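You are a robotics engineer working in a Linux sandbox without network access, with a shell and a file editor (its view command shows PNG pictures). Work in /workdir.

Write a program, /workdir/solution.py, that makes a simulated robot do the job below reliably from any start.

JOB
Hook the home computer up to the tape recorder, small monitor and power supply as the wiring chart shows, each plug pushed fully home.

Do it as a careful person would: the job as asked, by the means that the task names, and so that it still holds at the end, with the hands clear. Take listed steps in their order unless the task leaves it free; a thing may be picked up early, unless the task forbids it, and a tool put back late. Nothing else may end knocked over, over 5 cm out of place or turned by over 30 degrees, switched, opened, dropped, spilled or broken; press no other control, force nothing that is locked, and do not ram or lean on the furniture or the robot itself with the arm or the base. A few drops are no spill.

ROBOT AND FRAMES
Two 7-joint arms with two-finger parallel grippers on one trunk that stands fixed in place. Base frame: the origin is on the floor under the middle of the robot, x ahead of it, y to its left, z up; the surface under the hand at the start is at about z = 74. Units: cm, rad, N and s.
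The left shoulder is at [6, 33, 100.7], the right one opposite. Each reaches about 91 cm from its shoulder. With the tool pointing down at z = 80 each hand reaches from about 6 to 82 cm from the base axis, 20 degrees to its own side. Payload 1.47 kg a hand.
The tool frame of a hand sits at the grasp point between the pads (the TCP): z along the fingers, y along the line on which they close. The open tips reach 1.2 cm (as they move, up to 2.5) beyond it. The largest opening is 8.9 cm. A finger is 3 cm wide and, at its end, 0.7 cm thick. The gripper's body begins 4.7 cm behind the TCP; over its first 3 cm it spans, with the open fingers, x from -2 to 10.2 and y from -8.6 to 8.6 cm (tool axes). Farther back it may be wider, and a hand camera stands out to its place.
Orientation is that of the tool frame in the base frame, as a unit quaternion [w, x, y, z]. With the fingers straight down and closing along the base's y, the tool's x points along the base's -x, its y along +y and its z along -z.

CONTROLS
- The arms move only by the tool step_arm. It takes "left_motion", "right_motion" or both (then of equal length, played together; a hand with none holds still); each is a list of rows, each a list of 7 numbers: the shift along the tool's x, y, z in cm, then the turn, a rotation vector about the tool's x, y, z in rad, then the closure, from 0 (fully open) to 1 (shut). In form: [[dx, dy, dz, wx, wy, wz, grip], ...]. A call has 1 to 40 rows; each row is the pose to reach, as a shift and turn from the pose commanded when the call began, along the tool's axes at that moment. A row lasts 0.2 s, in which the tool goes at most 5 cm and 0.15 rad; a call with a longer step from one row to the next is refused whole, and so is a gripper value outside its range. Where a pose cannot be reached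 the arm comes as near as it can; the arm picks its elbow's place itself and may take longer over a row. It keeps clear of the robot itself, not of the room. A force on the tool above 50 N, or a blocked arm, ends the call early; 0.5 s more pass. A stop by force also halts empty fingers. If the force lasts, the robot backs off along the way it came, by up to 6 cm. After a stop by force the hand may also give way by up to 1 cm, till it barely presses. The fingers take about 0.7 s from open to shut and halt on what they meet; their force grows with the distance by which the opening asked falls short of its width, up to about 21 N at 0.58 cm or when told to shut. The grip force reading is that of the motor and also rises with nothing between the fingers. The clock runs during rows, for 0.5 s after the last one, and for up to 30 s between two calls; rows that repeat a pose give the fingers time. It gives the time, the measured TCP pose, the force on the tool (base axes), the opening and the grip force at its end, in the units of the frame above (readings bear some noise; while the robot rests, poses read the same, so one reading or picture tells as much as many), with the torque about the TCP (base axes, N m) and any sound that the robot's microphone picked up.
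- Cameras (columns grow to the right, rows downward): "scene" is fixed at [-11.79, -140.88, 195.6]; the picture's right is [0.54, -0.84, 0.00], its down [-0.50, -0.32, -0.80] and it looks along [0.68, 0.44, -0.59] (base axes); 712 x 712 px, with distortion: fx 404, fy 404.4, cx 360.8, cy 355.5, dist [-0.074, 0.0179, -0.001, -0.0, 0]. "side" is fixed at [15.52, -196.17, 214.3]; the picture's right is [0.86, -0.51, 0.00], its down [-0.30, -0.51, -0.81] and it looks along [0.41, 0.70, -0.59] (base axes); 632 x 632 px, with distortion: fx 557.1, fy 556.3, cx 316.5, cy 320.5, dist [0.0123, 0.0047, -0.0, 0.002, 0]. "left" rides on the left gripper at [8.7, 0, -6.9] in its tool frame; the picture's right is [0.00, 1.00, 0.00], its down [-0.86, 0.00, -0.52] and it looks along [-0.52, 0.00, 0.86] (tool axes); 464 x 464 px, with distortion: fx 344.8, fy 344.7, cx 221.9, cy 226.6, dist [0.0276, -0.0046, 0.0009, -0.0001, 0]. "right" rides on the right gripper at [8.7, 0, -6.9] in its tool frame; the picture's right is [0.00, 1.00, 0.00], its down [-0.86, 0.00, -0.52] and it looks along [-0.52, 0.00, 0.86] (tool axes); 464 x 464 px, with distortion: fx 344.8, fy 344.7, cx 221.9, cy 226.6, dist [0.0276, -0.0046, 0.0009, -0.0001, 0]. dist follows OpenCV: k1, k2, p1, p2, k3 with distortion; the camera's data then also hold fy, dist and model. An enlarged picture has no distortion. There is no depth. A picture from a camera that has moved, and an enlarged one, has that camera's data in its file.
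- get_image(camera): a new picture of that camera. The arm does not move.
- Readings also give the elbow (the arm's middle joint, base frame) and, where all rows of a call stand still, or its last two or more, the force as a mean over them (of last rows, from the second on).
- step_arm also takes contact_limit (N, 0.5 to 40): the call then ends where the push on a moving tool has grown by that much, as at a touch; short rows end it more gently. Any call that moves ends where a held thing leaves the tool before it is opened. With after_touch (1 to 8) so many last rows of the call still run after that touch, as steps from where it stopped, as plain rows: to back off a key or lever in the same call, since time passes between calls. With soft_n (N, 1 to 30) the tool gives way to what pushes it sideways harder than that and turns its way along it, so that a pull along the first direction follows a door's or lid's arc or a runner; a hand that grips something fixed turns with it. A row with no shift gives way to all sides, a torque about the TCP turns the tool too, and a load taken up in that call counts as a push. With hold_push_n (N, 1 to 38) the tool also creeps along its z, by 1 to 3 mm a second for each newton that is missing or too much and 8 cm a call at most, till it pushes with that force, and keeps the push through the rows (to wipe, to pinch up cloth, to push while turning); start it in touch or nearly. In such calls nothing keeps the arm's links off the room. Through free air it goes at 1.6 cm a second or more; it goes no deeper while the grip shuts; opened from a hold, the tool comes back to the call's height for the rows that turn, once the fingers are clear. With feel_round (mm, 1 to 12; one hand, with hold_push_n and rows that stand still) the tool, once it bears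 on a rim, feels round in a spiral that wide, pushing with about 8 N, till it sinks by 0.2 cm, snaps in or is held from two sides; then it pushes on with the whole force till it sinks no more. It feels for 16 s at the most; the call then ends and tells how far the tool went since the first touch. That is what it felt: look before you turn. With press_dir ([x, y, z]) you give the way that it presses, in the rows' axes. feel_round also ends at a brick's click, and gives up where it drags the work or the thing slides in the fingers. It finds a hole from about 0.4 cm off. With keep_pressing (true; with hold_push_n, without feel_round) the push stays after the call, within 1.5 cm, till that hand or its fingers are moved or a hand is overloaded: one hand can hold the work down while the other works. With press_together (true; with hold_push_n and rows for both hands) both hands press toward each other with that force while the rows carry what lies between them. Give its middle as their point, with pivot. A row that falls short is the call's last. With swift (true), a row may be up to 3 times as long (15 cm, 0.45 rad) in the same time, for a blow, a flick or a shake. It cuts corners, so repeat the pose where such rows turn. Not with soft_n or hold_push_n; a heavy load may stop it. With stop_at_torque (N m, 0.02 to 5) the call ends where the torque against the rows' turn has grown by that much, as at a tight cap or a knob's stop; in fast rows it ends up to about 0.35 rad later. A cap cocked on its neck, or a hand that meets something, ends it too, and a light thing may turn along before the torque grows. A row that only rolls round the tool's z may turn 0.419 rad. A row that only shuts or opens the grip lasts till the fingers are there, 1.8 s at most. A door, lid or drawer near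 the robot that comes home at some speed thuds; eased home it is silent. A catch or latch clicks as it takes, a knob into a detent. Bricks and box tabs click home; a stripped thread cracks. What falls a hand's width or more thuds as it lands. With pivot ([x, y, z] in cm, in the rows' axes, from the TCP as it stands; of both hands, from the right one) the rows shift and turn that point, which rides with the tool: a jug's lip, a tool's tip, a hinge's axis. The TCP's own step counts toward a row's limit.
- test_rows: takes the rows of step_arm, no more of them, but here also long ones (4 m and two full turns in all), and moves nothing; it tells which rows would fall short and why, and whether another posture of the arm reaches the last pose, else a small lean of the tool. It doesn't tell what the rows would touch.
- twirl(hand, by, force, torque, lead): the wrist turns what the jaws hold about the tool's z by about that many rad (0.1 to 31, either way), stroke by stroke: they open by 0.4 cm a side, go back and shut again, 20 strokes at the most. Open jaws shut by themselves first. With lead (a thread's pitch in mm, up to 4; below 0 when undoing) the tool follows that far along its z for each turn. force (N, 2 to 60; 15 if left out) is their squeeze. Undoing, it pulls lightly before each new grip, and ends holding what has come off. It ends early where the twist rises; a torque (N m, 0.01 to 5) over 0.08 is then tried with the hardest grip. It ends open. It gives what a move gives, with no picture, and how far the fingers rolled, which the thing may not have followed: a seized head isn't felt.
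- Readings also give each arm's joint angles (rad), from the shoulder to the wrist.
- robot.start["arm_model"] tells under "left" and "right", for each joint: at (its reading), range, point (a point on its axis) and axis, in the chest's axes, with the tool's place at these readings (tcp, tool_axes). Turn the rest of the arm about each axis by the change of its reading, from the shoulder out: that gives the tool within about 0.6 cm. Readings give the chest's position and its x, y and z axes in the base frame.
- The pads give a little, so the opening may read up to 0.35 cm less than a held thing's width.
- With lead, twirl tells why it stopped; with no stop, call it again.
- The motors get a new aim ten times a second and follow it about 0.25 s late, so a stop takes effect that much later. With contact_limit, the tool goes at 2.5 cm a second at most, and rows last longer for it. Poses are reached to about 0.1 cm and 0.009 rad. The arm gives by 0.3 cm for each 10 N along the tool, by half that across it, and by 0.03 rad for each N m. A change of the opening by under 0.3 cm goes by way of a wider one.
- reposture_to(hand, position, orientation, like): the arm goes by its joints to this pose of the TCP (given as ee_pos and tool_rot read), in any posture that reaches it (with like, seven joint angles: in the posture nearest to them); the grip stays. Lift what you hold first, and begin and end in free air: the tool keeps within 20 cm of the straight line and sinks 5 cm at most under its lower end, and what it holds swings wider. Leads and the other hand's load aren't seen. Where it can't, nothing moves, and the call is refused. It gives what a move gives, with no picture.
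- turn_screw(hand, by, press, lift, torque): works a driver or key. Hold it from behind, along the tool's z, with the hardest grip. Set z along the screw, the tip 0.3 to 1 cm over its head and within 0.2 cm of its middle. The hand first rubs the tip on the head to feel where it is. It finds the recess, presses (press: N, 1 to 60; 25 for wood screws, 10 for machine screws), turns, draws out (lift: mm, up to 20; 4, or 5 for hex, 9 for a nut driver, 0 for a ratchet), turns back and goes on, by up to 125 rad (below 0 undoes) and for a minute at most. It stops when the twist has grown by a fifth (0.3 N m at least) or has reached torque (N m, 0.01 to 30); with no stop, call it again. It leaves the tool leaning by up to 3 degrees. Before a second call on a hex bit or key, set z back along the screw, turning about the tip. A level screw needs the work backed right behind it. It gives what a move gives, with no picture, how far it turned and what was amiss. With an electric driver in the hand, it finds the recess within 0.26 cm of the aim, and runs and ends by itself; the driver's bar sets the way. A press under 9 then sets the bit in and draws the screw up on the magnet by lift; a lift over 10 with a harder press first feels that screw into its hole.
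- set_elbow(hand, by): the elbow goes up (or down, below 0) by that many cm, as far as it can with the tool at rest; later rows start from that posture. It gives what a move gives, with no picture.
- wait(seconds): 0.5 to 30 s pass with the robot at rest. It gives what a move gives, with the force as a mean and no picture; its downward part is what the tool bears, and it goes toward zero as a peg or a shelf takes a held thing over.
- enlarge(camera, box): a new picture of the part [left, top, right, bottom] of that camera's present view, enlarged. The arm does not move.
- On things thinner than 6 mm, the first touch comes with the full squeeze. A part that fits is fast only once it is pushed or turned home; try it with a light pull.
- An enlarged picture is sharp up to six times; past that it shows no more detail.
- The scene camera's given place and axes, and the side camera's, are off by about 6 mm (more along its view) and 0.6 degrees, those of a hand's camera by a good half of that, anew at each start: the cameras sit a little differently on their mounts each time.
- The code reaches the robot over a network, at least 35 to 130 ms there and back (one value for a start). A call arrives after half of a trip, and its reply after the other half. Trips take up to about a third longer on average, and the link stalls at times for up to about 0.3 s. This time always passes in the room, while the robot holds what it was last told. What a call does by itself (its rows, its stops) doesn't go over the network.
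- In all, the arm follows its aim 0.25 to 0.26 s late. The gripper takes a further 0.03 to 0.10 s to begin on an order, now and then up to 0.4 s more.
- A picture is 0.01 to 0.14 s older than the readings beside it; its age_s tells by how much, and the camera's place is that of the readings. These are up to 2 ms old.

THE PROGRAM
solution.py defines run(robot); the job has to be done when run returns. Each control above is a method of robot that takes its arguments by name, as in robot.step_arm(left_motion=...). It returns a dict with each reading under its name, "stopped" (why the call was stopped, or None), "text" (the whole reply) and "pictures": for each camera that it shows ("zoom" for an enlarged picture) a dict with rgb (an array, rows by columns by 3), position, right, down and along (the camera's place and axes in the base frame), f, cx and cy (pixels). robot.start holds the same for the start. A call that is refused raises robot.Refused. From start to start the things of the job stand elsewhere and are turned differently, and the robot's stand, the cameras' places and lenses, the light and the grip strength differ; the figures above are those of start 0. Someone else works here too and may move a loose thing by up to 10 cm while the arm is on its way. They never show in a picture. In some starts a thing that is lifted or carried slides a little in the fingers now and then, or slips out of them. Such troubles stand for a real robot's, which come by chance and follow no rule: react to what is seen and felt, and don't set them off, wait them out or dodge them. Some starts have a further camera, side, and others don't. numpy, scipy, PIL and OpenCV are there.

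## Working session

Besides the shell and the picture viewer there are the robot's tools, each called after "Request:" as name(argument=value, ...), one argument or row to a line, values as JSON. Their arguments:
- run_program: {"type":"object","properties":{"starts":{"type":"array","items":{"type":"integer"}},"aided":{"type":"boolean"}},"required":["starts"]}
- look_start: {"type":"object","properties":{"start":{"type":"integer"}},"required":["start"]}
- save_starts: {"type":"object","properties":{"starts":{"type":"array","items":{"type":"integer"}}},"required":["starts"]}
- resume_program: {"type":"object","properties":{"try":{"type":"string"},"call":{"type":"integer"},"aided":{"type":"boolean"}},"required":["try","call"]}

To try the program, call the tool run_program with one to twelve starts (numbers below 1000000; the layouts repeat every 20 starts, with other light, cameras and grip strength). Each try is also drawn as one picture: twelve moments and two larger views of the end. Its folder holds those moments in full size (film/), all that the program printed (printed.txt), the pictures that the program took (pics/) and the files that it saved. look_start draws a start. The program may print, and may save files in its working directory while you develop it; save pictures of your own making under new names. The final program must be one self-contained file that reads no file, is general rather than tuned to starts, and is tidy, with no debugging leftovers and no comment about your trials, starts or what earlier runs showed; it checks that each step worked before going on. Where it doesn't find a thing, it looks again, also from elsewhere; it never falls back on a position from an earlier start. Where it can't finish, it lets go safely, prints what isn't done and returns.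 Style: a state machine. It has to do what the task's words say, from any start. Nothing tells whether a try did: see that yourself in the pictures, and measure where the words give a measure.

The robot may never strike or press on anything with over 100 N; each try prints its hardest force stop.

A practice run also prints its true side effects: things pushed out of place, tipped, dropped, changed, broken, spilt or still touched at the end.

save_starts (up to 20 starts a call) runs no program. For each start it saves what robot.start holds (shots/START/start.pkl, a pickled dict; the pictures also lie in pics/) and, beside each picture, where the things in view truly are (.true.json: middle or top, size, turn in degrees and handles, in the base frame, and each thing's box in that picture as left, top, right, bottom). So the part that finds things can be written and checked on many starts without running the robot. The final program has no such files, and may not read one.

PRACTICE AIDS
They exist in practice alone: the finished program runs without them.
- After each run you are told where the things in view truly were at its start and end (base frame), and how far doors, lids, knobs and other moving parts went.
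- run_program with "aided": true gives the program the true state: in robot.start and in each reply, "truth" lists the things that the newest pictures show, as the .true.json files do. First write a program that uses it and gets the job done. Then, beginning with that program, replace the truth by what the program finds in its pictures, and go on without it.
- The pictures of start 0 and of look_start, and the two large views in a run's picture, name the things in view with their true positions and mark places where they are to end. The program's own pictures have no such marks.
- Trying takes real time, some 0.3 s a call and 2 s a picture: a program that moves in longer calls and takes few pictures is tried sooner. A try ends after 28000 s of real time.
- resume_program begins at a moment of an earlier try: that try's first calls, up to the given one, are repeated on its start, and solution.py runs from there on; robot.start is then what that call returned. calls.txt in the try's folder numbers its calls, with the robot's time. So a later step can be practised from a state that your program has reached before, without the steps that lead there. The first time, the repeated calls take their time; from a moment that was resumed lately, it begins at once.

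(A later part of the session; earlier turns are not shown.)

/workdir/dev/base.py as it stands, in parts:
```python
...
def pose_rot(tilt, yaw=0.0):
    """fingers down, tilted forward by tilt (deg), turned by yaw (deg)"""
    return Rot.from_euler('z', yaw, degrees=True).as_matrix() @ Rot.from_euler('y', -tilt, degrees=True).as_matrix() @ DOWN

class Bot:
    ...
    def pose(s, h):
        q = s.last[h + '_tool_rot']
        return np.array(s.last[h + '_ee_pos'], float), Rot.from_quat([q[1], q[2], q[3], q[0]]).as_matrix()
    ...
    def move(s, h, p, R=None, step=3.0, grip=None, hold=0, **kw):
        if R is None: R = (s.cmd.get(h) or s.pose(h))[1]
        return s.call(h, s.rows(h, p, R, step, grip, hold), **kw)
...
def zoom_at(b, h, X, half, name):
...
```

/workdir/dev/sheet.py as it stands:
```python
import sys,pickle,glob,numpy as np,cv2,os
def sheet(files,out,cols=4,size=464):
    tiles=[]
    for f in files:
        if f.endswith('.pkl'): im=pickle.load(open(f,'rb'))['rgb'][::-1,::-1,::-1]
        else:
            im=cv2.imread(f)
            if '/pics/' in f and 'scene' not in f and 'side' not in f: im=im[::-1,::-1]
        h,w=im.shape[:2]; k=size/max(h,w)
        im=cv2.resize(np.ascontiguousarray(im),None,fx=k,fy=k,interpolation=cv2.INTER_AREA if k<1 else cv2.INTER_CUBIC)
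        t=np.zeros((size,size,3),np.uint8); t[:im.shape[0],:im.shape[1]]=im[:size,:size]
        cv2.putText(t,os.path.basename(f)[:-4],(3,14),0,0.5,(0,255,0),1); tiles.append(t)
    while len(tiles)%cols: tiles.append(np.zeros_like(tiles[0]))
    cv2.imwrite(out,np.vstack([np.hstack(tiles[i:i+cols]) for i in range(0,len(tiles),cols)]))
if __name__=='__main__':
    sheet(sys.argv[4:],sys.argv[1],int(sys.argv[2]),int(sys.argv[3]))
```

View /workdir/view/a.png

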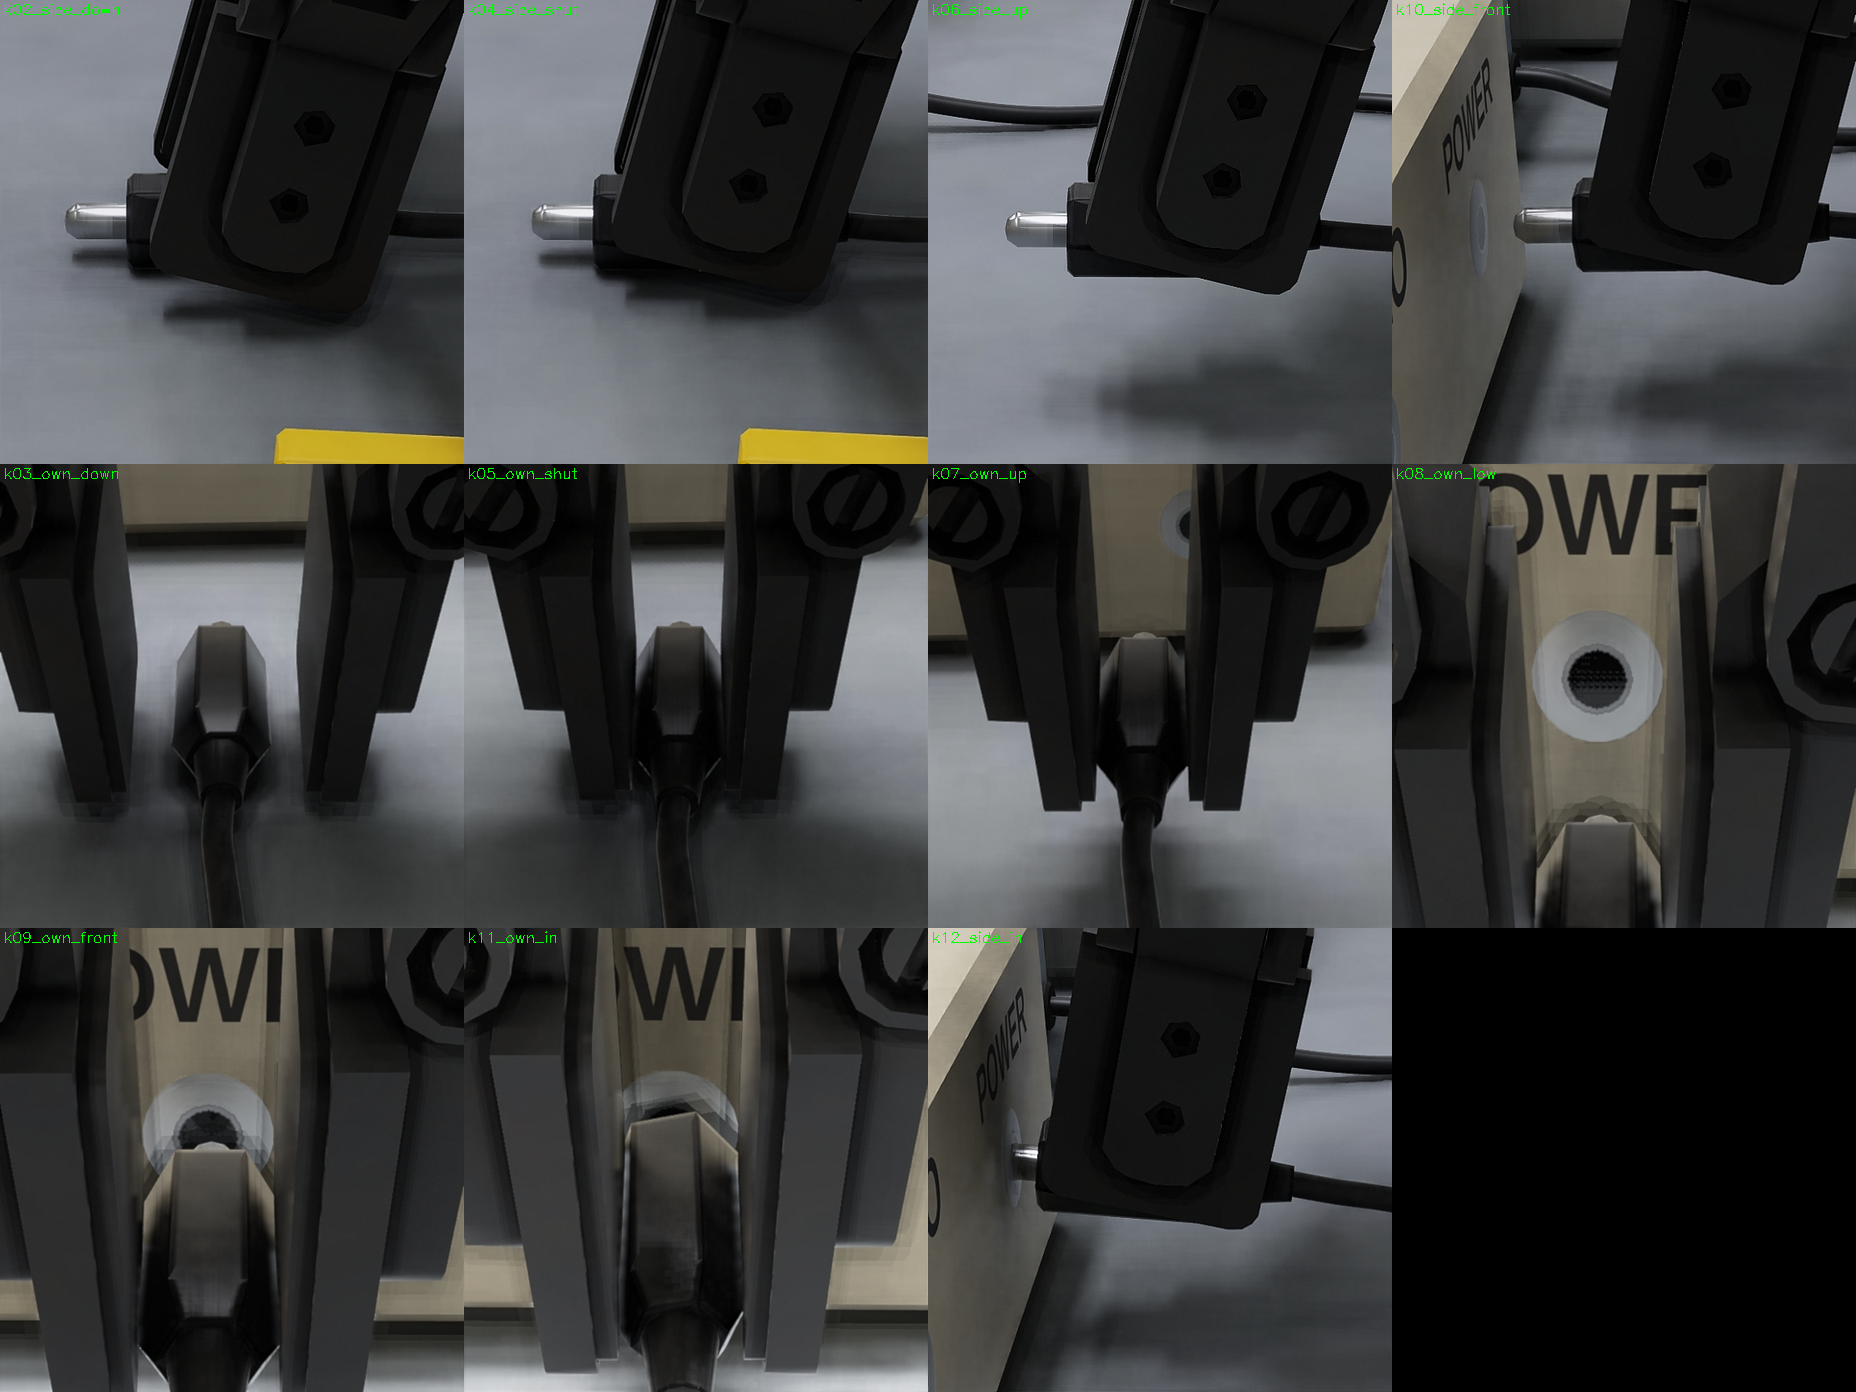

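```bash
cd /workdir; sed -n 14,22p runs/005_start6/calls.txt; cat > dev/e4.py <<'E'

def run(robot):
    b = Bot(robot); b.grip['right'] = 1.0
    R = pose_rot(15, 3); ax = np.array([np.cos(np.radians(3)), np.sin(np.radians(3)), 0])
    S = np.array([68.71, -0.62, 77.0])
    p0 = np.array([64.8, -0.80, 79.37]); corr = np.zeros(3); w = np.zeros(3)
    for k in range(14):
        want = p0 + ax * (0.3 + 0.2 * k)
        r = b.move('right', want + corr, Rot.from_rotvec(w).as_matrix() @ R, hold=3)
        p, Rm = b.pose('right'); e = p - p0; e -= ax * (e @ ax); corr -= 0.9 * e
        w -= 0.9 * Rot.from_matrix(Rm @ R.T).as_rotvec()
        b.cmd['right'] = (want + corr + 0.9 * e, Rot.from_rotvec(w + 0.9 * Rot.from_matrix(Rm @ R.T).as_rotvec()).as_matrix() @ R)
        print('   depth', round((p - p0) @ ax - 0.5, 2), [t for t in r.get('truth', []) if t['name'] == 'black plug'])
        if k in (5, 8): zoom_at(b, 'left', S - ax * 2, 3.5, 'side')
        if abs(r['right_ft_force'][0]) > 25: break
    zoom_at(b, 'right', S - ax, 2.5, 'own_in')
    zoom_at(b, 'left', S - ax * 2, 3.5, 'side_in')
E
cat dev/base.py dev/e4.py > solution.py
```

```text
14 17.0 s enlarge
15 19.2 s step_arm
16 19.2 s enlarge
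17 20.4 s step_arm
18 20.4 s enlarge
19 20.5 s enlarge
20 21.9 s step_arm
21 23.2 s step_arm
22 24.6 s step_arm
```

Request:
resume_program(
  try="005_start6",
  call=19,
  aided=true,
)

```text
start 6: the program ran to its end; ended at 40 s after 18 calls; force stops 0; side effects: hu black a is still touched; picture: runs/006_start6/film.png
truly, at the start (base frame, cm): white lead middle [49.1, 28.5, 74.3]; white plug middle [57.1, 35.2, 74.6], turned -90.0 degrees; white plug middle [57.2, 23.2, 74.6], turned -90.0 degrees; red lead middle [40.7, 22.6, 74.1]; red plug middle [49.6, 34.8, 74.6], turned -87.0 degrees; red plug middle [50.8, 11.3, 74.6], turned -87.0 degrees; yellow lead middle [48.2, -6.8, 74.3]; yellow plug middle [59.5, 7.6, 74.6], turned -95.0 degrees; yellow plug middle [56.5, -23.2, 74.6], turned -95.0 degrees; black lead middle [57.4, -8.0, 74.4]; black plug middle [61.4, 0.5, 74.6], turned -90.0 degrees; tape recorder middle [79.3, 34.5, 77.3], turned -90.0 degrees; power supply middle [80.5, -11.5, 78.5], turned -90.0 degrees; small monitor middle [78.8, -28.5, 84.5], turned -90.0 degrees; home computer middle [78.4, 10.4, 77.5], turned -87.0 degrees
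truly, at the end (base frame, cm): white lead middle [49.1, 28.5, 74.3]; white plug middle [57.1, 35.2, 74.6], turned -90.0 degrees; white plug middle [57.2, 23.2, 74.6], turned -90.0 degrees; red lead middle [40.7, 22.6, 74.1]; red plug middle [49.6, 34.8, 74.6], turned -87.0 degrees; red plug middle [50.8, 11.3, 74.6], turned -87.0 degrees; yellow lead middle [48.2, -6.8, 74.3]; yellow plug middle [59.5, 7.6, 74.6], turned -95.0 degrees; yellow plug middle [56.5, -23.2, 74.6], turned -95.0 degrees; black lead middle [59.9, -7.9, 75.0]; black plug middle [67.9, -0.8, 77.0], turned -87.0 degrees; home computer middle [78.8, 10.4, 77.5], turned -86.0 degrees; power supply middle [80.5, -11.5, 78.5], turned -90.0 degrees; tape recorder middle [79.3, 34.5, 77.3], turned -90.0 degrees; small monitor middle [78.8, -28.5, 84.5], turned -90.0 degrees; wiring chart middle [105.7, 20.5, 87.3], turned -90.0 degrees
 1.508, -0.271, 0.642, -2.492] ['heard: snap'] t 31.5 rt 2.6
   depth 0.82 [{'name': 'black plug', 'centre': [67.1, -0.6, 77.1], 'size': [1.4, 1.2, 4.8], 'yaw': -87.0, 'tilt': 88, 'foot_top_z': [76.4, 77.8]}]
   err [-0.46  0.24  0.15] [0.004 0.013 0.012]
step right 4 {} pos [66.25, -0.65, 79.4] F [-9.7, 0.3, 1.5] T [0.04, 0.12, 0.03] w 1.46 28.1 stop None q [0.461, 0.778, 0.072, 1.494, -0.271, 0.654, -2.489] [] t 32.8 rt 2.6
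   depth 0.96 [{'name': 'black plug', 'centre': [67.2, -0.6, 77.1], 'size': [1.4, 1.2, 4.8], 'yaw': -87.0, 'tilt': 88, 'foot_top_z': [76.3, 77.8]}]
zoom side rt 2.0
   err [-0.65  0.3   0.07] [0.001 0.014 0.01 ]
step right 4 {} pos [66.26, -0.64, 79.3] F [-13.7, -0.6, 2.3] T [-0.01, 0.27, -0.03] w 1.46 28.0 stop None q [0.463, 0.782, 0.07, 1.494, -0.274, 0.651, -2.485] [] t 34.3 rt 3.1
   depth 0.97 [{'name': 'black plug', 'centre': [67.2, -0.6, 77.0], 'size': [1.4, 1.2, 4.8], 'yaw': -87.0, 'tilt': 90, 'foot_top_z': [76.4, 77.6]}]
   err [-0.59  0.24  0.01] [-0.002  0.017  0.012]
step right 4 {} pos [66.52, -0.77, 79.3] F [-13.5, 0.2, 1.8] T [0.02, 0.3, 0.0] w 1.46 27.9 stop None q [0.459, 0.787, 0.072, 1.484, -0.272, 0.656, -2.494] [] t 35.6 rt 3.1
   depth 1.22 [{'name': 'black plug', 'centre': [67.5, -0.7, 77.0], 'size': [1.4, 1.2, 4.8], 'yaw': -87.0, 'tilt': 91, 'foot_top_z': [76.3, 77.6]}]
   err [-0.65  0.12 -0.06] [-0.001  0.015  0.008]
step right 4 {} pos [66.66, -0.82, 79.29] F [-13.9, -0.9, 1.4] T [-0.04, 0.29, 0.04] w 1.46 27.2 stop None q [0.457, 0.789, 0.07, 1.484, -0.272, 0.651, -2.491] [] t 37.0 rt 3.2
   depth 1.36 [{'name': 'black plug', 'centre': [67.6, -0.8, 77.0], 'size': [1.4, 1.2, 4.8], 'yaw': -87.0, 'tilt': 90, 'foot_top_z': [76.3, 77.6]}]
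   err [-0.6  -0.03 -0.13] [-0.004  0.014  0.006]
step right 4 {} pos [66.91, -0.86, 79.29] F [-13.2, -2.7, 0.1] T [-0.07, 0.29, 0.0] w 1.46 27.7 stop None q [0.457, 0.794, 0.07, 1.471, -0.274, 0.658, -2.494] [] t 38.4 rt 3.7
   depth 1.6 [{'name': 'black plug', 'centre': [67.9, -0.8, 77.0], 'size': [1.4, 1.2, 4.8], 'yaw': -87.0, 'tilt': 90, 'foot_top_z': [76.3, 77.6]}]
   err [-0.78 -0.21 -0.2 ] [-0.004  0.017  0.002]
step right 4 {} pos [66.92, -0.87, 79.3] F [-15.9, -4.2, 2.2] T [-0.07, 0.3, -0.02] w 1.46 27.8 stop None q [0.452, 0.798, 0.073, 1.466, -0.269, 0.661, -2.498] [] t 39.7 rt 3.7
   depth 1.61 [{'name': 'black plug', 'centre': [67.9, -0.8, 77.0], 'size': [1.4, 1.2, 4.8], 'yaw': -87.0, 'tilt': 90, 'foot_top_z': [76.4, 77.6]}]
zoom own_in rt 1.4
zoom side_in rt 1.1
```

```bash
cd /workdir; R=runs/006_start6; grep -E 'step|depth' $R/printed.txt | sed -E 's/q \[[^]]*\]//; s/.name.: .black plug.,//; s/.size.: \[[^]]*\],//' | cut -c1-150 | head -16; python3 dev/sheet.py view/a.png 4 464 $R/k*.pkl
```

```text
step right 4 {} pos [65.06, -0.88, 79.36] F [0.3, -0.5, -0.3] T [0.0, -0.01, 0.03] w 1.46 28.1 stop None  [] t 21.9 rt 2.3
   depth -0.24 [{ 'centre': [66.0, -0.8, 77.0],  'yaw': -87.0, 'tilt': 90, 'foot_top_z': [76.4, 77.7]}]
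step right 4 {} pos [65.3, -0.75, 79.26] F [0.9, -0.3, -0.6] T [0.0, 0.01, -0.02] w 1.46 28.1 stop None  [] t 23.2 rt 3.3
   depth 0.0 [{ 'centre': [66.3, -0.7, 76.9],  'yaw': -87.0, 'tilt': 91, 'foot_top_z': [76.3, 77.6]}]
step right 4 {} pos [65.43, -0.76, 79.41] F [-1.5, 0.8, -2.3] T [0.04, 0.12, 0.0] w 1.46 27.4 stop None  [] t 24.6 rt 2.6
   depth 0.13 [{ 'centre': [66.4, -0.7, 77.1],  'yaw': -87.0, 'tilt': 88, 'foot_top_z': [76.4, 77.8]}]
step right 4 {} pos [65.55, -0.66, 79.41] F [-3.3, 0.5, -2.3] T [-0.02, 0.09, 0.02] w 1.46 27.4 stop None  [] t 26.0 rt 2.5
   depth 0.26 [{ 'centre': [66.6, -0.6, 77.1],  'yaw': -87.0, 'tilt': 88, 'foot_top_z': [76.4, 77.8]}]
step right 4 {} pos [65.66, -0.7, 79.4] F [-5.3, 1.4, -1.2] T [0.02, 0.13, 0.05] w 1.46 28.0 stop None  [] t 27.3 rt 2.4
   depth 0.36 [{ 'centre': [66.6, -0.6, 77.1],  'yaw': -87.0, 'tilt': 88, 'foot_top_z': [76.4, 77.8]}]
step right 4 {} pos [65.75, -0.71, 79.41] F [-7.0, 1.0, 0.2] T [0.02, 0.19, 0.07] w 1.46 28.7 stop None  [] t 28.7 rt 3.1
   depth 0.45 [{ 'centre': [66.7, -0.6, 77.1],  'yaw': -87.0, 'tilt': 88, 'foot_top_z': [76.4, 77.8]}]
step right 4 {} pos [65.85, -0.72, 79.43] F [-10.4, 0.6, 1.7] T [-0.02, 0.18, 0.05] w 1.46 28.3 stop None  [] t 30.1 rt 2.5
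   depth 0.55 [{ 'centre': [66.8, -0.6, 77.1],  'yaw': -87.0, 'tilt': 88, 'foot_top_z': [76.4, 77.8]}]
step right 4 {} pos [66.12, -0.68, 79.41] F [-7.4, 1.3, 0.3] T [0.04, 0.16, 0.05] w 1.46 27.7 stop None  ['heard: snap'] t 31.5 rt 2.6
   depth 0.82 [{ 'centre': [67.1, -0.6, 77.1],  'yaw': -87.0, 'tilt': 88, 'foot_top_z': [76.4, 77.8]}]
```

View /workdir/view/a.png

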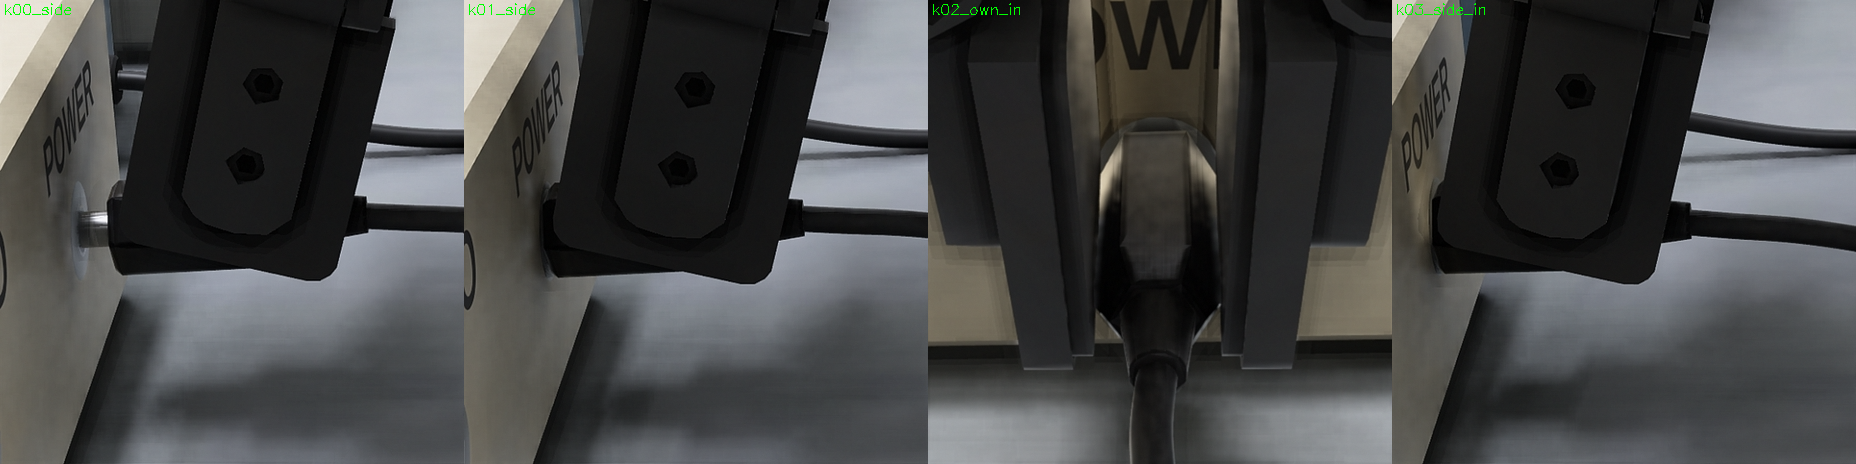

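```bash
cd /workdir; mkdir -p src; cat > src/10_geometry.py <<'E'
# --------------------------------------------------------------------------- geometry

UP = np.array([0.0, 0.0, 1.0])
FINGERS_DOWN = np.diag([-1.0, 1.0, -1.0])


def turn(vector):
    """Rotation matrix of a rotation vector."""
    return cv2.Rodrigues(np.asarray(vector, float))[0]


def turn_vector(matrix):
    return Rotation.from_matrix(matrix).as_rotvec()


def attitude(yaw=0.0, pitch=0.0, roll=0.0):
    """Axes whose x heads along yaw, is raised by pitch and has the frame rolled about it."""
    return turn([0, 0, yaw]) @ turn([0, -pitch, 0]) @ turn([roll, 0, 0])


def heading(yaw):
    return np.array([np.cos(yaw), np.sin(yaw), 0.0])


def wrap(angle):
    return (angle + np.pi) % (2 * np.pi) - np.pi


class Pose:
    """A place and a set of axes (the columns of R)."""

    def __init__(self, p, R):
        self.p, self.R = np.array(p, float), np.array(R, float)

    def __matmul__(self, other):
        return Pose(self.apply(other.p), self.R @ other.R)

    def apply(self, points):
        return np.asarray(points, float) @ self.R.T + self.p

    def inverse(self):
        return Pose(-self.R.T @ self.p, self.R.T)

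    def shifted(self, by):
        return Pose(self.p + by, self.R)

    def line_to(self, goal, stride, swing=0.12):
        """Evenly spaced poses up to goal, at most stride (cm) and swing (rad) apart."""
        spin = turn_vector(self.R.T @ goal.R)
        n = int(max(1, np.ceil(norm(goal.p - self.p) / stride), np.ceil(norm(spin) / swing)))
        return [Pose(self.p + (goal.p - self.p) * k / n, self.R @ turn(spin * k / n))
                for k in range(1, n + 1)]

    @property
    def yaw(self):
        return np.arctan2(self.R[1, 0], self.R[0, 0])

    @property
    def pitch(self):
        return np.arcsin(np.clip(self.R[2, 0], -1, 1))


def tool_pose(p, tilt, yaw=0.0, roll=0.0):
    """Fingers down, their tips swung forward by tilt, the camera on the near side."""
    return Pose(p, attitude(yaw, 0.0, roll) @ attitude(pitch=tilt) @ FINGERS_DOWN)


E
cat > src/20_arm.py <<'E'
# --------------------------------------------------------------------------- arm model

class ArmModel:
    """Kinematics of one arm, to foresee its joint limits and where its links will be."""

    def __init__(self, model, chest):
        self.zero = np.array(model["at"])
        self.limits = np.array(model["range"])
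        self.points = chest.apply(model["point"])
        axes = np.array(model["axis"]) @ chest.R.T
        self.axes = axes / norm(axes, axis=1, keepdims=True)
        self.tool = chest @ Pose(model["tcp"], np.array(model["tool_axes"]).T)

    def frames(self, joints):
        """A point on each joint's axis, the axes, and the tool's pose."""
        points, axes = np.empty((7, 3)), np.empty((7, 3))
        R, p = np.eye(3), np.zeros(3)
        for i in range(7):
            points[i], axes[i] = R @ self.points[i] + p, R @ self.axes[i]
            R = R @ turn(self.axes[i] * (joints[i] - self.zero[i]))
            p = points[i] - R @ self.points[i]
        return points, axes, Pose(p, R) @ self.tool

    @staticmethod
    def lean(points):
        """Angle of the elbow out of the upright plane through shoulder and wrist, left positive."""
        reach, elbow = points[4] - points[0], points[3] - points[0]
        left = np.cross(UP, reach)
        return np.arctan2(elbow @ left * norm(reach), elbow @ np.cross(reach, left))

    def _linearise(self, joints, goal):
        points, axes, tool = self.frames(joints)
        jacobian = np.vstack([np.cross(axes, tool.p - points).T / 100, axes.T])
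        miss = np.r_[(goal.p - tool.p) / 100, cv2.Rodrigues(goal.R @ tool.R.T)[0].ravel()]
        return jacobian, miss, points, axes

    def solve(self, goal, lean, seed):
        """Joint angles near seed that reach goal with the elbow at this lean, or None."""
        joints = np.array(seed, float)
        for _ in range(40):
            jacobian, miss, points, axes = self._linearise(joints, goal)
            now, slope = self.lean(points), np.zeros(7)
            for i in range(4):
                moved = points.copy()
                moved[i + 1:] += 1e-4 * np.cross(axes[i], points[i + 1:] - points[i])
                slope[i] = wrap(self.lean(moved) - now) / 1e-4
            jacobian, miss = np.vstack([jacobian, 0.3 * slope]), np.r_[miss, 0.3 * wrap(lean - now)]
            if norm(miss) < 2e-4:
                return wrap(joints - self.limits.mean(1)) + self.limits.mean(1)
            step = np.linalg.solve(jacobian.T @ jacobian + 1e-5 * np.eye(7), jacobian.T @ miss)
            joints += step * min(1.0, 0.4 / np.abs(step).max())
        return None

    def follow(self, joints, goals):
        """The postures passed on straight lines through goals with least joint motion, or None."""
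        postures, here = [np.array(joints, float)], self.frames(joints)[2]
        for goal in goals:
            for pose in here.line_to(goal, 2.5):
                joints = postures[-1].copy()
                for _ in range(3):
                    jacobian, miss = self._linearise(joints, pose)[:2]
                    joints += jacobian.T @ np.linalg.solve(jacobian @ jacobian.T + 1e-5 * np.eye(6), miss)
                if norm(miss) > 0.01:
                    return None
                postures.append(joints)
            here = goal
        return postures

    def room(self, postures, wall):
        """How easy the tightest posture is: 1 is ample, 0 is at a joint's limit or at the wall."""
        if postures is None:
            return -np.inf
        least = 1.0
        for joints in postures:
            points, axes, _ = self.frames(joints)
            spare = np.minimum(joints - self.limits[:, 0], self.limits[:, 1] - joints)
            forearm = points[3] + FOREARM_OFFSET * axes[3] - np.outer([0, 10, 20], axes[4])
            widest = max(forearm[:, 1].max(), points[4, 1] + 1.0) + LINK_RADIUS
            least = min(least, np.delete(spare, 3).min() / 0.4, (self.limits[3, 1] - joints[3]) / 0.25,
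                        (joints[3] - 0.6) / 0.5, (wall - widest - 1.5) / 5.0,
                        (points[3, 2] - LOWEST_ELBOW) / 5.0)
        return least


E
cat > dev/plantest.py <<'E'
import pickle,json,time,numpy as np,cv2
from numpy.linalg import norm
from scipy.spatial.transform import Rotation
FOREARM_OFFSET=8;LINK_RADIUS=6;LOWEST_ELBOW=108
exec(open('src/10_geometry.py').read());exec(open('src/20_arm.py').read())
np.set_printoptions(precision=2,suppress=True,linewidth=200)
rad=np.radians
def grasp(front,yaw,tilt):
    p=np.array(front)-heading(yaw)*(1.5*np.cos(tilt)+2.5*np.sin(tilt)+.3);p[2]+=2.5*np.cos(tilt)+1.5*np.sin(tilt)-.5
    return tool_pose(p,tilt,yaw)
for s in range(20):
    d=pickle.load(open(f'shots/{s}/start.pkl','rb'));seen={}
    for c in d['pictures']:
        for t in json.load(open(f'shots/{s}/pics/000_{c}.true.json'))['things']: seen[(t['name'],tuple(t['centre']))]=t
    g=lambda n:sorted([t for t in seen.values() if t['name']==n],key=lambda t:-t['centre'][1])
    dev={}
    for n,c,dp in(('tape recorder',[79.3,34.5],10.75),('home computer',[79.8,10],10.25),('small monitor',[78.8,-28.5],11.2)):
        t=g(n);c,yw=(t[0]['centre'][:2],rad(t[0]['yaw']+90)) if t else (c if s!=15 else [c[0]-10,c[1]+10],0)
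        dev[n]=(np.array([*c,77.])-heading(yw)*dp,yw)
    wall=50.3+5*round((dev['tape recorder'][0][1]-34.5)/5)
    arms={h:ArmModel(d['arm_model'][h],Pose(d['chest position'],np.eye(3))) for h in('left','right')}
    out=[];t0=time.time()
    for col,i,n,off in [('white',0,'tape recorder',-3),('white',1,'home computer',10.5),('red',0,'tape recorder',3),('red',1,'home computer',3.5),('yellow',0,'home computer',-3.5),('yellow',1,'small monitor',6.5),('black',0,'home computer',-10.5)]:
        t=g(col+' plug')[i];yw=rad(t['yaw']+90);tilt=rad(22 if 'mon' in n else 14)
        G=grasp(np.array(t['centre'])+heading(yw)*1.3,yw,tilt);S=grasp(dev[n][0]+heading(dev[n][1]+np.pi/2)*off,dev[n][1],tilt)
        o=''
        for h,a in arms.items():
            best=(-9,0,0)
            for ln in (-55,-40,-25,-10,10,25,40):
                sg=1 if h=='left' else -1
                q=a.solve(G.shifted([0,0,8]),rad(ln),[-.9*sg*np.sign(-ln)*sg*sg,-.6,.9*sg*np.sign(-ln),2.3,.6*sg*np.sign(-ln),.8,2.8*sg*np.sign(-ln)])
                if q is None: continue
                r=a.room(a.follow(q,[G,S.shifted([-3,0,0]),S.shifted([1.5,0,0]),S.shifted([-4,0,8])]),wall)
                if r>best[0]:best=(r,ln,q[6])
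            o+=f'{h[0]}{best[0]:.1f}/{best[1]}/{"+" if best[2]>0 else "-"} ' if best[0]>-1 else ''
        out.append(f'{o:26s}')
    print(s,'|'.join(out),'%.1f'%(time.time()-t0))
E
python3 dev/plantest.py
```

```text
0 l1.0/-40/+                |l0.6/-55/+                |l1.0/-40/+                |l0.3/-40/+                |l0.1/-55/+ r0.4/25/-      |l-0.6/10/- r1.0/-40/-     |l0.5/-10/- r0.4/10/-       4.4
1 l1.0/-55/+                |l1.0/-55/+ r0.3/-10/-     |l1.0/-55/+                |l0.3/-10/- r0.6/10/-      |l0.3/10/- r0.8/25/-       |l0.7/-25/- r1.0/-55/-     |l0.8/-10/- r0.9/10/-       4.2
2 l1.0/-55/+                |l0.8/-55/+ r1.0/-25/-     |l1.0/-55/+                |l0.2/-10/- r1.0/25/-      |l0.3/10/- r1.0/25/-       |l1.0/-25/- r0.2/-55/-     |l1.0/-10/- r1.0/10/-       4.2
3 l1.0/-55/+                |l0.3/-55/+                |l1.0/-55/+                |l0.1/-10/-                |l0.5/-10/- r0.6/10/-      |r1.0/-40/-                |l0.4/10/- r0.5/25/-        3.9
4 l1.0/-55/+                |l0.5/-55/+ r-0.2/10/-     |l0.8/-55/+                |l0.7/-55/+ r0.6/25/-      |l0.3/-55/+ r1.0/25/-      |l0.7/-10/- r1.0/-55/-     |l0.8/-10/- r0.8/10/-       4.5
5 l1.0/-40/+                |l0.8/-40/+                |l1.0/-40/+                |l0.4/-40/+                |l0.4/-10/- r0.5/10/-      |r1.0/-40/-                |l0.6/-10/- r0.4/25/-       4.5
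6 l1.0/-40/+                |l0.7/-55/+                |l1.0/-40/+                |l0.3/-55/+ r-0.5/10/-     |l0.4/-10/- r0.7/25/-      |r1.0/-40/-                |l0.5/-10/- r0.4/-10/-      3.1
7 l0.8/-55/+                |l-0.1/-55/+ r1.0/25/-     |l1.0/-55/+                |l0.3/-55/+ r1.0/25/-      |l1.0/-10/- r1.0/10/-      |l1.0/-40/- r0.6/-55/-     |l1.0/-10/- r0.9/10/-       4.0
8 l0.8/-55/+                |l-0.0/-55/+ r1.0/-25/-    |l1.0/-55/+                |l-0.1/-55/+ r1.0/25/-     |l0.4/-10/- r1.0/25/-      |l1.0/-25/- r0.6/-55/-     |l0.9/-10/- r1.0/10/-       4.6
9 l1.0/-40/+                |l0.7/-40/+                |l0.9/-55/+                |l0.4/-10/-                |l0.6/-10/- r0.5/10/-      |r1.0/-55/-                |l0.5/10/- r0.5/10/-        4.3
10 l1.0/-40/+                |l0.8/-40/+                |l1.0/-40/+                |l0.4/-10/-                |l0.3/-10/- r0.6/10/-      |r1.0/-40/-                |l0.5/-25/- r0.5/10/-       4.7
11 l1.0/-40/+                |l0.6/-55/+                |l1.0/-40/+                |l0.3/-10/-                |l0.4/-10/- r0.4/-10/-     |r1.0/-40/-                |l0.5/-10/- r0.4/10/-       4.2
12 l1.0/-55/+                |l0.7/-55/+ r1.0/-25/-     |l1.0/-55/+                |l0.4/-55/+ r1.0/25/-      |l0.4/10/- r1.0/25/-       |l1.0/-40/- r1.0/-55/-     |l1.0/-10/- r1.0/10/-       3.8
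13 l1.0/-55/+                |l1.0/-55/+                |l1.0/-55/+                |l0.4/-55/+ r0.6/-25/-     |l0.9/-10/- r1.0/25/-      |l1.0/-25/- r1.0/-55/-     |l0.8/-10/- r0.6/25/-       4.6
14 l0.8/-55/+                |l-0.4/10/- r1.0/-25/-     |l1.0/-55/+                |l0.5/-55/+ r1.0/25/-      |l0.8/-10/- r0.5/10/-      |l0.3/10/- r1.0/-55/-      |l1.0/-10/- r1.0/10/-       3.8
15 l1.0/-55/+                |l0.2/-55/+                |l1.0/-55/+                |l1.0/-55/+                |l1.0/25/- r0.7/25/-       |l1.0/-25/- r1.0/-55/-     |l0.7/40/- r0.9/40/-        4.2
16 l1.0/-55/+                |l1.0/-55/+ r0.5/25/-      |l0.7/-55/+                |l0.4/10/- r1.0/25/-       |l0.5/-10/- r1.0/25/-      |l1.0/-40/- r1.0/-55/-     |l0.9/10/- r1.0/10/-        4.6
17 l1.0/-55/+                |l1.0/-55/+ r-0.5/10/-     |l0.7/-55/+                |l0.6/-10/- r0.9/25/-      |l0.8/-10/- r1.0/25/-      |l1.0/-40/- r1.0/-55/-     |l0.6/25/- r0.8/10/-        3.8
18 l1.0/-55/+                |l0.7/-55/+ r0.8/-25/-     |l1.0/-55/+                |l0.4/-55/+ r1.0/25/-      |l0.8/-10/- r1.0/10/-      |l1.0/-25/- r1.0/-55/-     |l1.0/-10/- r1.0/10/-       4.6
19 l1.0/-55/+                |l1.0/-55/+ r0.8/25/-      |l1.0/-55/+                |l0.5/-55/+ r1.0/25/-      |l0.1/-55/+ r1.0/25/-      |l0.8/-25/- r1.0/-55/-     |l0.8/-10/- r1.0/10/-       4.4
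```

```bash
cd /workdir; cat > dev/head.py <<'E'
import time, pickle
import cv2
import numpy as np
from numpy.linalg import norm
from scipy.spatial.transform import Rotation
FOREARM_OFFSET=8;LINK_RADIUS=6;LOWEST_ELBOW=108;FULL_OPENING=8.87
rad=np.radians
E
cat > dev/hand0.py <<'E'
class Hand:
    def __init__(self, rig, name):
        self.rig, self.name = rig, name
        st = rig.start
        self.arm = ArmModel(st["arm_model"][name], Pose(st["chest position"], np.array(st["chest axes"]).T))
        self.aim = self.pose
        self.closure = 0.0 if self.read('grip_width') > 1.6 and self.read('gripper_force') < 5 else 1.0
        if self.closure == 0: self.closure = max(0, 1 - self.read('grip_width') / FULL_OPENING)
    def read(self, key): return self.rig.reply[f"{self.name}_{key}"]
    @property
    def pose(self):
        w, x, y, z = self.read("tool_rot")
        return Pose(self.read("ee_pos"), Rotation.from_quat([x, y, z, w]).as_matrix())
    @property
    def force(self): return np.array(self.read("ft_force"))
    @property
    def joints(self): return np.array(self.read("joint angles"))
    def move(self, *goals, opening=None, stride=3.0, rest=0, **options):
        if opening is not None: self.closure = float(np.clip(1 - opening / FULL_OPENING, 0, 1))
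        poses, here = [], self.aim
        for goal in goals or [self.aim]:
            poses += here.line_to(goal, stride); here = goal
        poses += poses[-1:] * rest
        back = self.aim.inverse()
        rows = [[*map(float, (back @ q).p), *map(float, turn_vector((back @ q).R)), self.closure] for q in poses]
        t = time.time()
        L = self.rig.reply = self.rig.robot.step_arm(**{self.name + "_motion": rows}, **options)
        err = self.pose.p - here.p
        self.aim = self.pose if L["stopped"] or norm(err) > 1.5 or 'hold_push_n' in options else here
        print(' ', self.name[0], len(rows), options or '', self.pose.p.round(2), 'err', err.round(2), 'F', self.force, 'T', self.read('ft_torque'), 'w', self.read('grip_width'), self.read('gripper_force'), 'q', self.joints.round(2), [l for l in L['text'].split('\n') if not l.startswith(('left', 'right', 'chest', 'clock'))], 't', L['clock'], 'rt %.1f' % (time.time() - t))
        return L
    def settle(self, want, tol=0.04, tries=3):
        for _ in range(tries):
            e = want.p - self.pose.p
            if norm(e) < tol: break
            self.move(Pose(self.aim.p + e, self.aim.R), rest=1)
    def repost(self, goal, joints):
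        x, y, z, w = Rotation.from_matrix(goal.R).as_quat()
        L = self.rig.reply = self.rig.robot.reposture_to(hand=self.name, position=list(map(float, goal.p)), orientation=[float(v) for v in (w, x, y, z)], like=list(map(float, joints)))
        self.aim = goal
        print('  repost', self.name, joints.round(2), self.joints.round(2), self.pose.p, L['stopped'], L['clock'])
    def seed(self, lean):
        s = (1 if self.name == 'left' else -1) * np.sign(-lean)
        return [-.9 * np.sign(-lean) * (1 if self.name == 'left' else -1), -.6, .9 * s, 2.3, .6 * s, .8, 2.8 * s]
    def keep(self, L, key, name):
        pic = dict(L['pictures'][key]); pic['name'] = name; pic['hand'] = self.name
        pic['read'] = {k: v for k, v in self.rig.reply.items() if k not in ('pictures', 'text', 'arm_model', 'truth')}
        pic['truth'] = L.get('truth')
        for t in L.get('truth') or []: self.rig.note(t)
        with open('k%03d_%s.pkl' % (self.rig.n, name), 'wb') as f: pickle.dump(pic, f)
        self.rig.n += 1
        return pic
    def pic(self, name): return self.keep(self.rig.robot.get_image(camera=self.name), self.name, name)
    def zoom(self, X, half, name):
        c = self.pose.inverse().apply(X) - [8.7, 0, -6.9]
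        c = np.array([[0, 1, 0], [-.8557, 0, -.5175], [-.5175, 0, .8557]]) @ c
        u, v = 222 + 344.8 * c[0] / c[2], 226.6 + 344.8 * c[1] / c[2]
        r = int(min(231, max(39, half / c[2] * 344.8)))
        u = int(np.clip(u, r, 463 - r)); v = int(np.clip(v, r, 463 - r))
        return self.keep(self.rig.robot.enlarge(camera=self.name, box=[u - r, v - r, u + r, v + r]), 'zoom', name)

class Rig:
    def __init__(self, robot):
        self.robot = robot; self.reply = robot.start; self.n = 0; self.things = {}
        self.start = robot.start if 'arm_model' in robot.start else pickle.load(open('/workdir/shots/0/start.pkl', 'rb'))
        self.left, self.right = Hand(self, 'left'), Hand(self, 'right')
        for t in robot.start.get('truth', []): self.note(t)
    def note(self, t):
        L = self.things.setdefault(t['name'], [])
        if 'plug' in t['name'] and 'black' not in t['name']:
            if L and (len(L) == 2 or norm(np.subtract(L[0]['centre'], t['centre'])) < 5):
                L[int(np.argmin([norm(np.subtract(o['centre'], t['centre'])) for o in L]))] = t
            else: L.append(t)
        else: L[:] = [t]
    def socket(self, n, off):
        t = self.things[n][0]; yw = rad(t['yaw'] + 90)
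        return Pose(np.array([*t['centre'][:2], 77.]) - heading(yw) * t['size'][1] / 2 + heading(yw + np.pi / 2) * off, attitude(yw))
    def plug(self, col, i):
        t = sorted(self.things[col + ' plug'], key=lambda t: -t['centre'][1])[i]; yw = rad(t['yaw'] + 90)
        return Pose(np.array(t['centre']) + heading(yw) * (3.8 - t['size'][2] / 2), attitude(yw))

def hold(tilt, ahead=0.35):
    return tool_pose([-(1.5 * np.cos(tilt) + 2.5 * np.sin(tilt) + ahead), 0, 2.5 * np.cos(tilt) + 1.5 * np.sin(tilt) - .52], tilt)
PIN = {'white': 1.4, 'red': 1.4, 'yellow': 1.0, 'black': 1.0}
JOBS = [('white',0,'tape recorder',-3),('white',1,'home computer',10.5),('red',0,'tape recorder',3),('red',1,'home computer',3.5),('yellow',0,'home computer',-3.5),('yellow',1,'small monitor',6.5),('black',0,'home computer',-10.5)]
def park(h):
    return tool_pose([34, 30, 102], rad(8), rad(-10)) if h.name == 'left' else tool_pose([34, -18, 102], rad(8))

def push(h, start, ax, pin, fmax=17):
    want = 0.; snap = None; f0 = h.force
    side = np.cross(UP, ax); line = start.p.copy()
    for k in range(30):
        p = h.pose; e = line - p.p; e -= ax * (e @ ax)
        spin = turn_vector(start.R @ p.R.T)
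        L = h.move(Pose(h.aim.p + 0.9 * e + ax * 0.25, turn(0.7 * spin) @ h.aim.R), rest=2)
        f = h.force - f0; d = (h.pose.p - start.p) @ ax
        if abs(f @ side) > 2: line += side * 0.02 * (f @ side)
        print('      depth %.2f push %.1f side %.1f up %.1f' % (d, -f @ ax, f @ side, f[2]), [(t['name'], t['centre'], t['yaw'], t['tilt']) for t in L.get('truth', []) if 'yaw' in t and norm(np.subtract(t['centre'], p.p)) < 5])
        if 'snap' in L['text'] and snap is None: snap = d
        if -f @ ax > fmax or (snap is not None and d > snap + 1.0): break
E
cat > dev/e5.py <<'E'

def run(robot):
    rig = Rig(robot); wall = 50.3
    L, Rr = rig.left, rig.right
    Rr.move(tool_pose([34, -10, 101], rad(8)))
    g = tool_pose([34, 27, 101], rad(8), rad(-5)); L.repost(g, L.arm.solve(g, rad(-45), L.seed(-1)))
    for h in (L, Rr):
        h.pic('survey')
        y0 = 27 if h is L else -10
        x = rig.things['power supply'][0]['centre'][0] - 10.5 if 'power supply' in rig.things else 68
        for dy in (9, -9): h.zoom([x, y0 + dy, 77], 12, 'row')
    wall = 50.3 + 5 * round((rig.things['tape recorder'][0]['centre'][1] - 34.5) / 5) if 'tape recorder' in rig.things else 50.3
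    for n, c, sz in (('tape recorder', [79.3, 34.5, 77], 21.5), ('home computer', [79.8, 10, 77], 20.5)):
        rig.things.setdefault(n, [dict(centre=c, yaw=-90, size=[0, sz, 0])])
    used = None
    for col, i, dev, off in JOBS:
        print('JOB', col, i, dev)
        H = hold(rad(22 if 'mon' in dev else 14))
        P = rig.plug(col, i); S = rig.socket(dev, off); G = P @ H; E = S @ H
        best = (-9,)
        for h in (L, Rr):
            for ln in (-55, -40, -25, -10, 10, 25):
                q = h.arm.solve(G.shifted([0, 0, 9]), rad(ln), h.seed(ln))
                if q is None: continue
                r = h.arm.room(h.arm.follow(q, [G, E.shifted([-3, 0, 0]), E.shifted([1.5, 0, 0]), E.shifted([-4, 0, 8])]), wall) - 0.001 * abs(ln)
                if r > best[0]: best = (r, h, q, ln)
        r, h, q, ln = best; print('plan', h.name, r, ln)
        o = L if h is Rr else Rr
        if norm(o.pose.p - park(o).p) > 12: 
            g = park(o); q2 = o.arm.solve(g, rad(-45 if o is L else -10), o.seed(-1)); o.repost(g, q2)
        h.move(h.aim.shifted([0, 0, max(0, 92 - h.aim.p[2])]), opening=2.5)
        hi = G.shifted([0, 0, 16]); h.repost(hi, h.arm.solve(hi, rad(ln), q))
        h.move(G.shifted([0, 0, 9]))
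        h.pic(col + '_hover')
        P = rig.plug(col, i); G = P @ H
        h.move(G.shifted([0, 0, 2.5]))
        h.pic(col + '_near')
        h.zoom(P.apply([-1.2, 0, 0]), 3.2, col + '_nearz')
        h.move(G, stride=0.7, rest=1); h.settle(G, 0.06, 2)
        h.move(opening=0, rest=3)
        H = P.inverse() @ h.pose; H.p[1] = 0; H.R = hold(rad(22 if 'mon' in dev else 14)).R
        h.zoom(h.pose.apply([-0.6, 0, 1.6]), 2.0, col + '_shut')
        S = rig.socket(dev, off); ax = S.R[:, 0]; E = S @ H
        low = E.shifted(-ax * (PIN[col] + 1.2) - UP * 1.3)
        h.move(h.aim.shifted([0, 0, 3]), low.shifted(-ax * 1.5 + UP * 2), low, stride=1.5, rest=1)
        h.pic(col + '_low')
        h.zoom(h.pose.apply([-0.6, 0, 1.6]), 2.0, col + '_held')
        h.zoom(S.p, 1.7, col + '_ring')
        S = rig.socket(dev, off); ax = S.R[:, 0]; E = S @ H
        front = E.shifted(-ax * (PIN[col] + 0.3))
        h.move(front, stride=0.7, rest=1); h.settle(front)
        h.zoom(h.pose.apply([-0.6, 0, 1.6]), 2.0, col + '_front')
        push(h, front, ax, PIN[col])
        h.zoom(h.pose.apply([-0.6, 0, 1.6]), 2.0, col + '_in')
        h.move(h.pose.shifted(-ax * 0.05), rest=1)
        h.move(opening=2.6, rest=2)
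        h.move(h.aim.shifted(-ax * 0.6), h.aim.shifted(-ax * 0.6 + UP * 5), stride=1.5)
        h.zoom(S.p - ax, 3, col + '_after')
        h.move(h.aim.shifted(-ax * 5 + UP * 7))
        h.pic(col + '_away')
E
cat dev/head.py src/10_geometry.py src/20_arm.py dev/hand0.py dev/e5.py > solution.py
```

```text
(no output)
```

Request:
run_program(
  starts=[17],
  aided=true,
)

```text
start 17: the program crashed; ended at 124 s after 129 calls; force stops 0; side effects: none; picture: runs/007_start17/film.png
truly, at the start (base frame, cm): white lead middle [35.8, 33.4, 74.3]; white plug middle [44.6, 38.4, 74.6], turned -97.0 degrees; white plug middle [43.1, 26.4, 74.6], turned -97.0 degrees; red lead middle [25.9, 27.7, 74.1]; red plug middle [34.2, 40.4, 74.6], turned -84.0 degrees; red plug middle [36.7, 17.0, 74.6], turned -84.0 degrees; yellow lead middle [30.7, -3.4, 74.3]; yellow plug middle [41.4, 11.4, 74.6], turned -93.0 degrees; yellow plug middle [39.7, -19.5, 74.6], turned -93.0 degrees; black lead middle [39.4, -2.2, 74.4]; black plug middle [43.5, 6.2, 74.6], turned -91.0 degrees; power supply middle [62.4, -6.2, 78.5], turned -91.0 degrees; small monitor middle [60.7, -24.6, 84.5], turned -95.0 degrees; home computer middle [64.8, 15.0, 77.5], turned -90.0 degrees; tape recorder middle [63.5, 39.4, 77.3], turned -93.0 degrees
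truly, at the end (base frame, cm): white lead middle [44.6, 31.1, 76.0]; white plug middle [52.0, 36.8, 77.0], turned -92.0 degrees; white plug middle [53.3, 25.5, 77.0], turned -90.0 degrees; red lead middle [37.0, 33.2, 74.9]; red plug middle [52.2, 42.8, 77.0], turned -92.0 degrees; red plug middle [36.8, 17.2, 74.6], turned -127.0 degrees; yellow lead middle [30.7, -3.4, 74.3]; yellow plug middle [41.4, 11.4, 74.6], turned -93.0 degrees; yellow plug middle [39.7, -19.5, 74.6], turned -93.0 degrees; black lead middle [39.4, -2.2, 74.4]; black plug middle [43.5, 6.2, 74.6], turned -91.0 degrees; small monitor middle [60.7, -24.6, 84.5], turned -95.0 degrees; power supply middle [62.4, -6.2, 78.5], turned -91.0 degrees; tape recorder middle [64.1, 39.4, 77.3], turned -92.0 degrees; home computer middle [64.8, 15.0, 77.5], turned -90.0 degrees
7  2.48 -0.09  0.24  2.93] [] t 113.8 rt 2.0
      depth 1.72 push 11.0 side 3.1 up -0.6 [('red plug', [52.2, 42.8, 77.0], -92.0, 90)]
  l 3  [51.09 42.85 79.2 ] err [-0.8   0.11 -0.31] F [-16.8   0.7   1.3] T [0.01, 0.27, 0.05] w 1.44 27.8 q [-0.72  0.22  0.47  2.48 -0.1   0.24  2.93] [] t 115.0 rt 2.5
      depth 1.73 push 17.2 side 0.5 up 1.4 [('red plug', [52.2, 42.8, 77.0], -92.0, 90)]
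  l 2  [51.08 42.85 79.19] err [ 0.04 -0.   -0.01] F [-3.1 -0.2  1.9] T [0.02, 0.01, 0.0] w 1.44 28.1 q [-0.72  0.22  0.47  2.48 -0.1   0.24  2.93] [] t 116.1 rt 3.0
  l 3  [51.1  42.85 79.08] err [ 0.06 -0.   -0.12] F [ 0.1  0.3 -0.2] T [-0.01, 0.0, -0.04] w 2.6 0.0 q [-0.72  0.22  0.46  2.48 -0.1   0.24  2.93] [] t 117.4 rt 1.9
  l 5  [50.38 42.97 84.29] err [-0.06  0.1   0.09] F [-0.2 -0.7  0.1] T [-0.02, -0.01, 0.03] w 2.6 0.1 q [-0.78  0.04  0.55  2.48  0.12  0.4   2.77] [] t 119.0 rt 2.2
  l 3  [45.21 42.83 91.19] err [-0.23 -0.22 -0.01] F [-0.1  0.2  0.2] T [-0.01, 0.0, 0.01] w 2.6 0.1 q [-0.74 -0.32  0.47  2.57  0.36  0.66  2.57] [] t 120.3 rt 1.0
JOB red 1 home computer
plan right 0.9186575194464136 25
  repost left [-0.69 -0.99  0.53  2.56  0.51  1.4   2.56] [-0.68 -1.    0.53  2.56  0.51  1.39  2.56] [ 34.    29.97 102.01] None 122.5
  r 1  [ 33.91  -9.95 100.89] err [-0.09  0.05 -0.11] F [ 0.3 -0.1  0. ] T [0.0, 0.0, 0.01] w 2.48 0.1 q [ 0.29 -0.52  0.39  2.4   0.12  1.12 -2.55] [] t 123.9 rt 1.0
Traceback (most recent call last):
  File "solution.py", line 290, in run
    hi = G.shifted([0, 0, 16]); h.repost(hi, h.arm.solve(hi, rad(ln), q))
                                ~~~~~~~~^^^^^^^^^^^^^^^^^^^^^^^^^^^^^^^^^
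  File "solution.py", line 197, in repost
    L = self.rig.reply = self.rig.robot.reposture_to(hand=self.name, position=list(map(float, goal.p)), orientation=[float(v) for v in (w, x, y, z)], like=list(map(float, joints)))
                         ~~~~~~~~~~~~~~~~~~~~~~~~~~~^^^^^^^^^^^^^^^^^^^^^^^^^^^^^^^^^^^^^^^^^^^^^^^^^^^^^^^^^^^^^^^^^^^^^^^^^^^^^^^^^^^^^^^^^^^^^^^^^^^^^^^^^^^^^^^^^^^^^^^^^^^^^^^^
Refused: it found no way there; nothing moved
```

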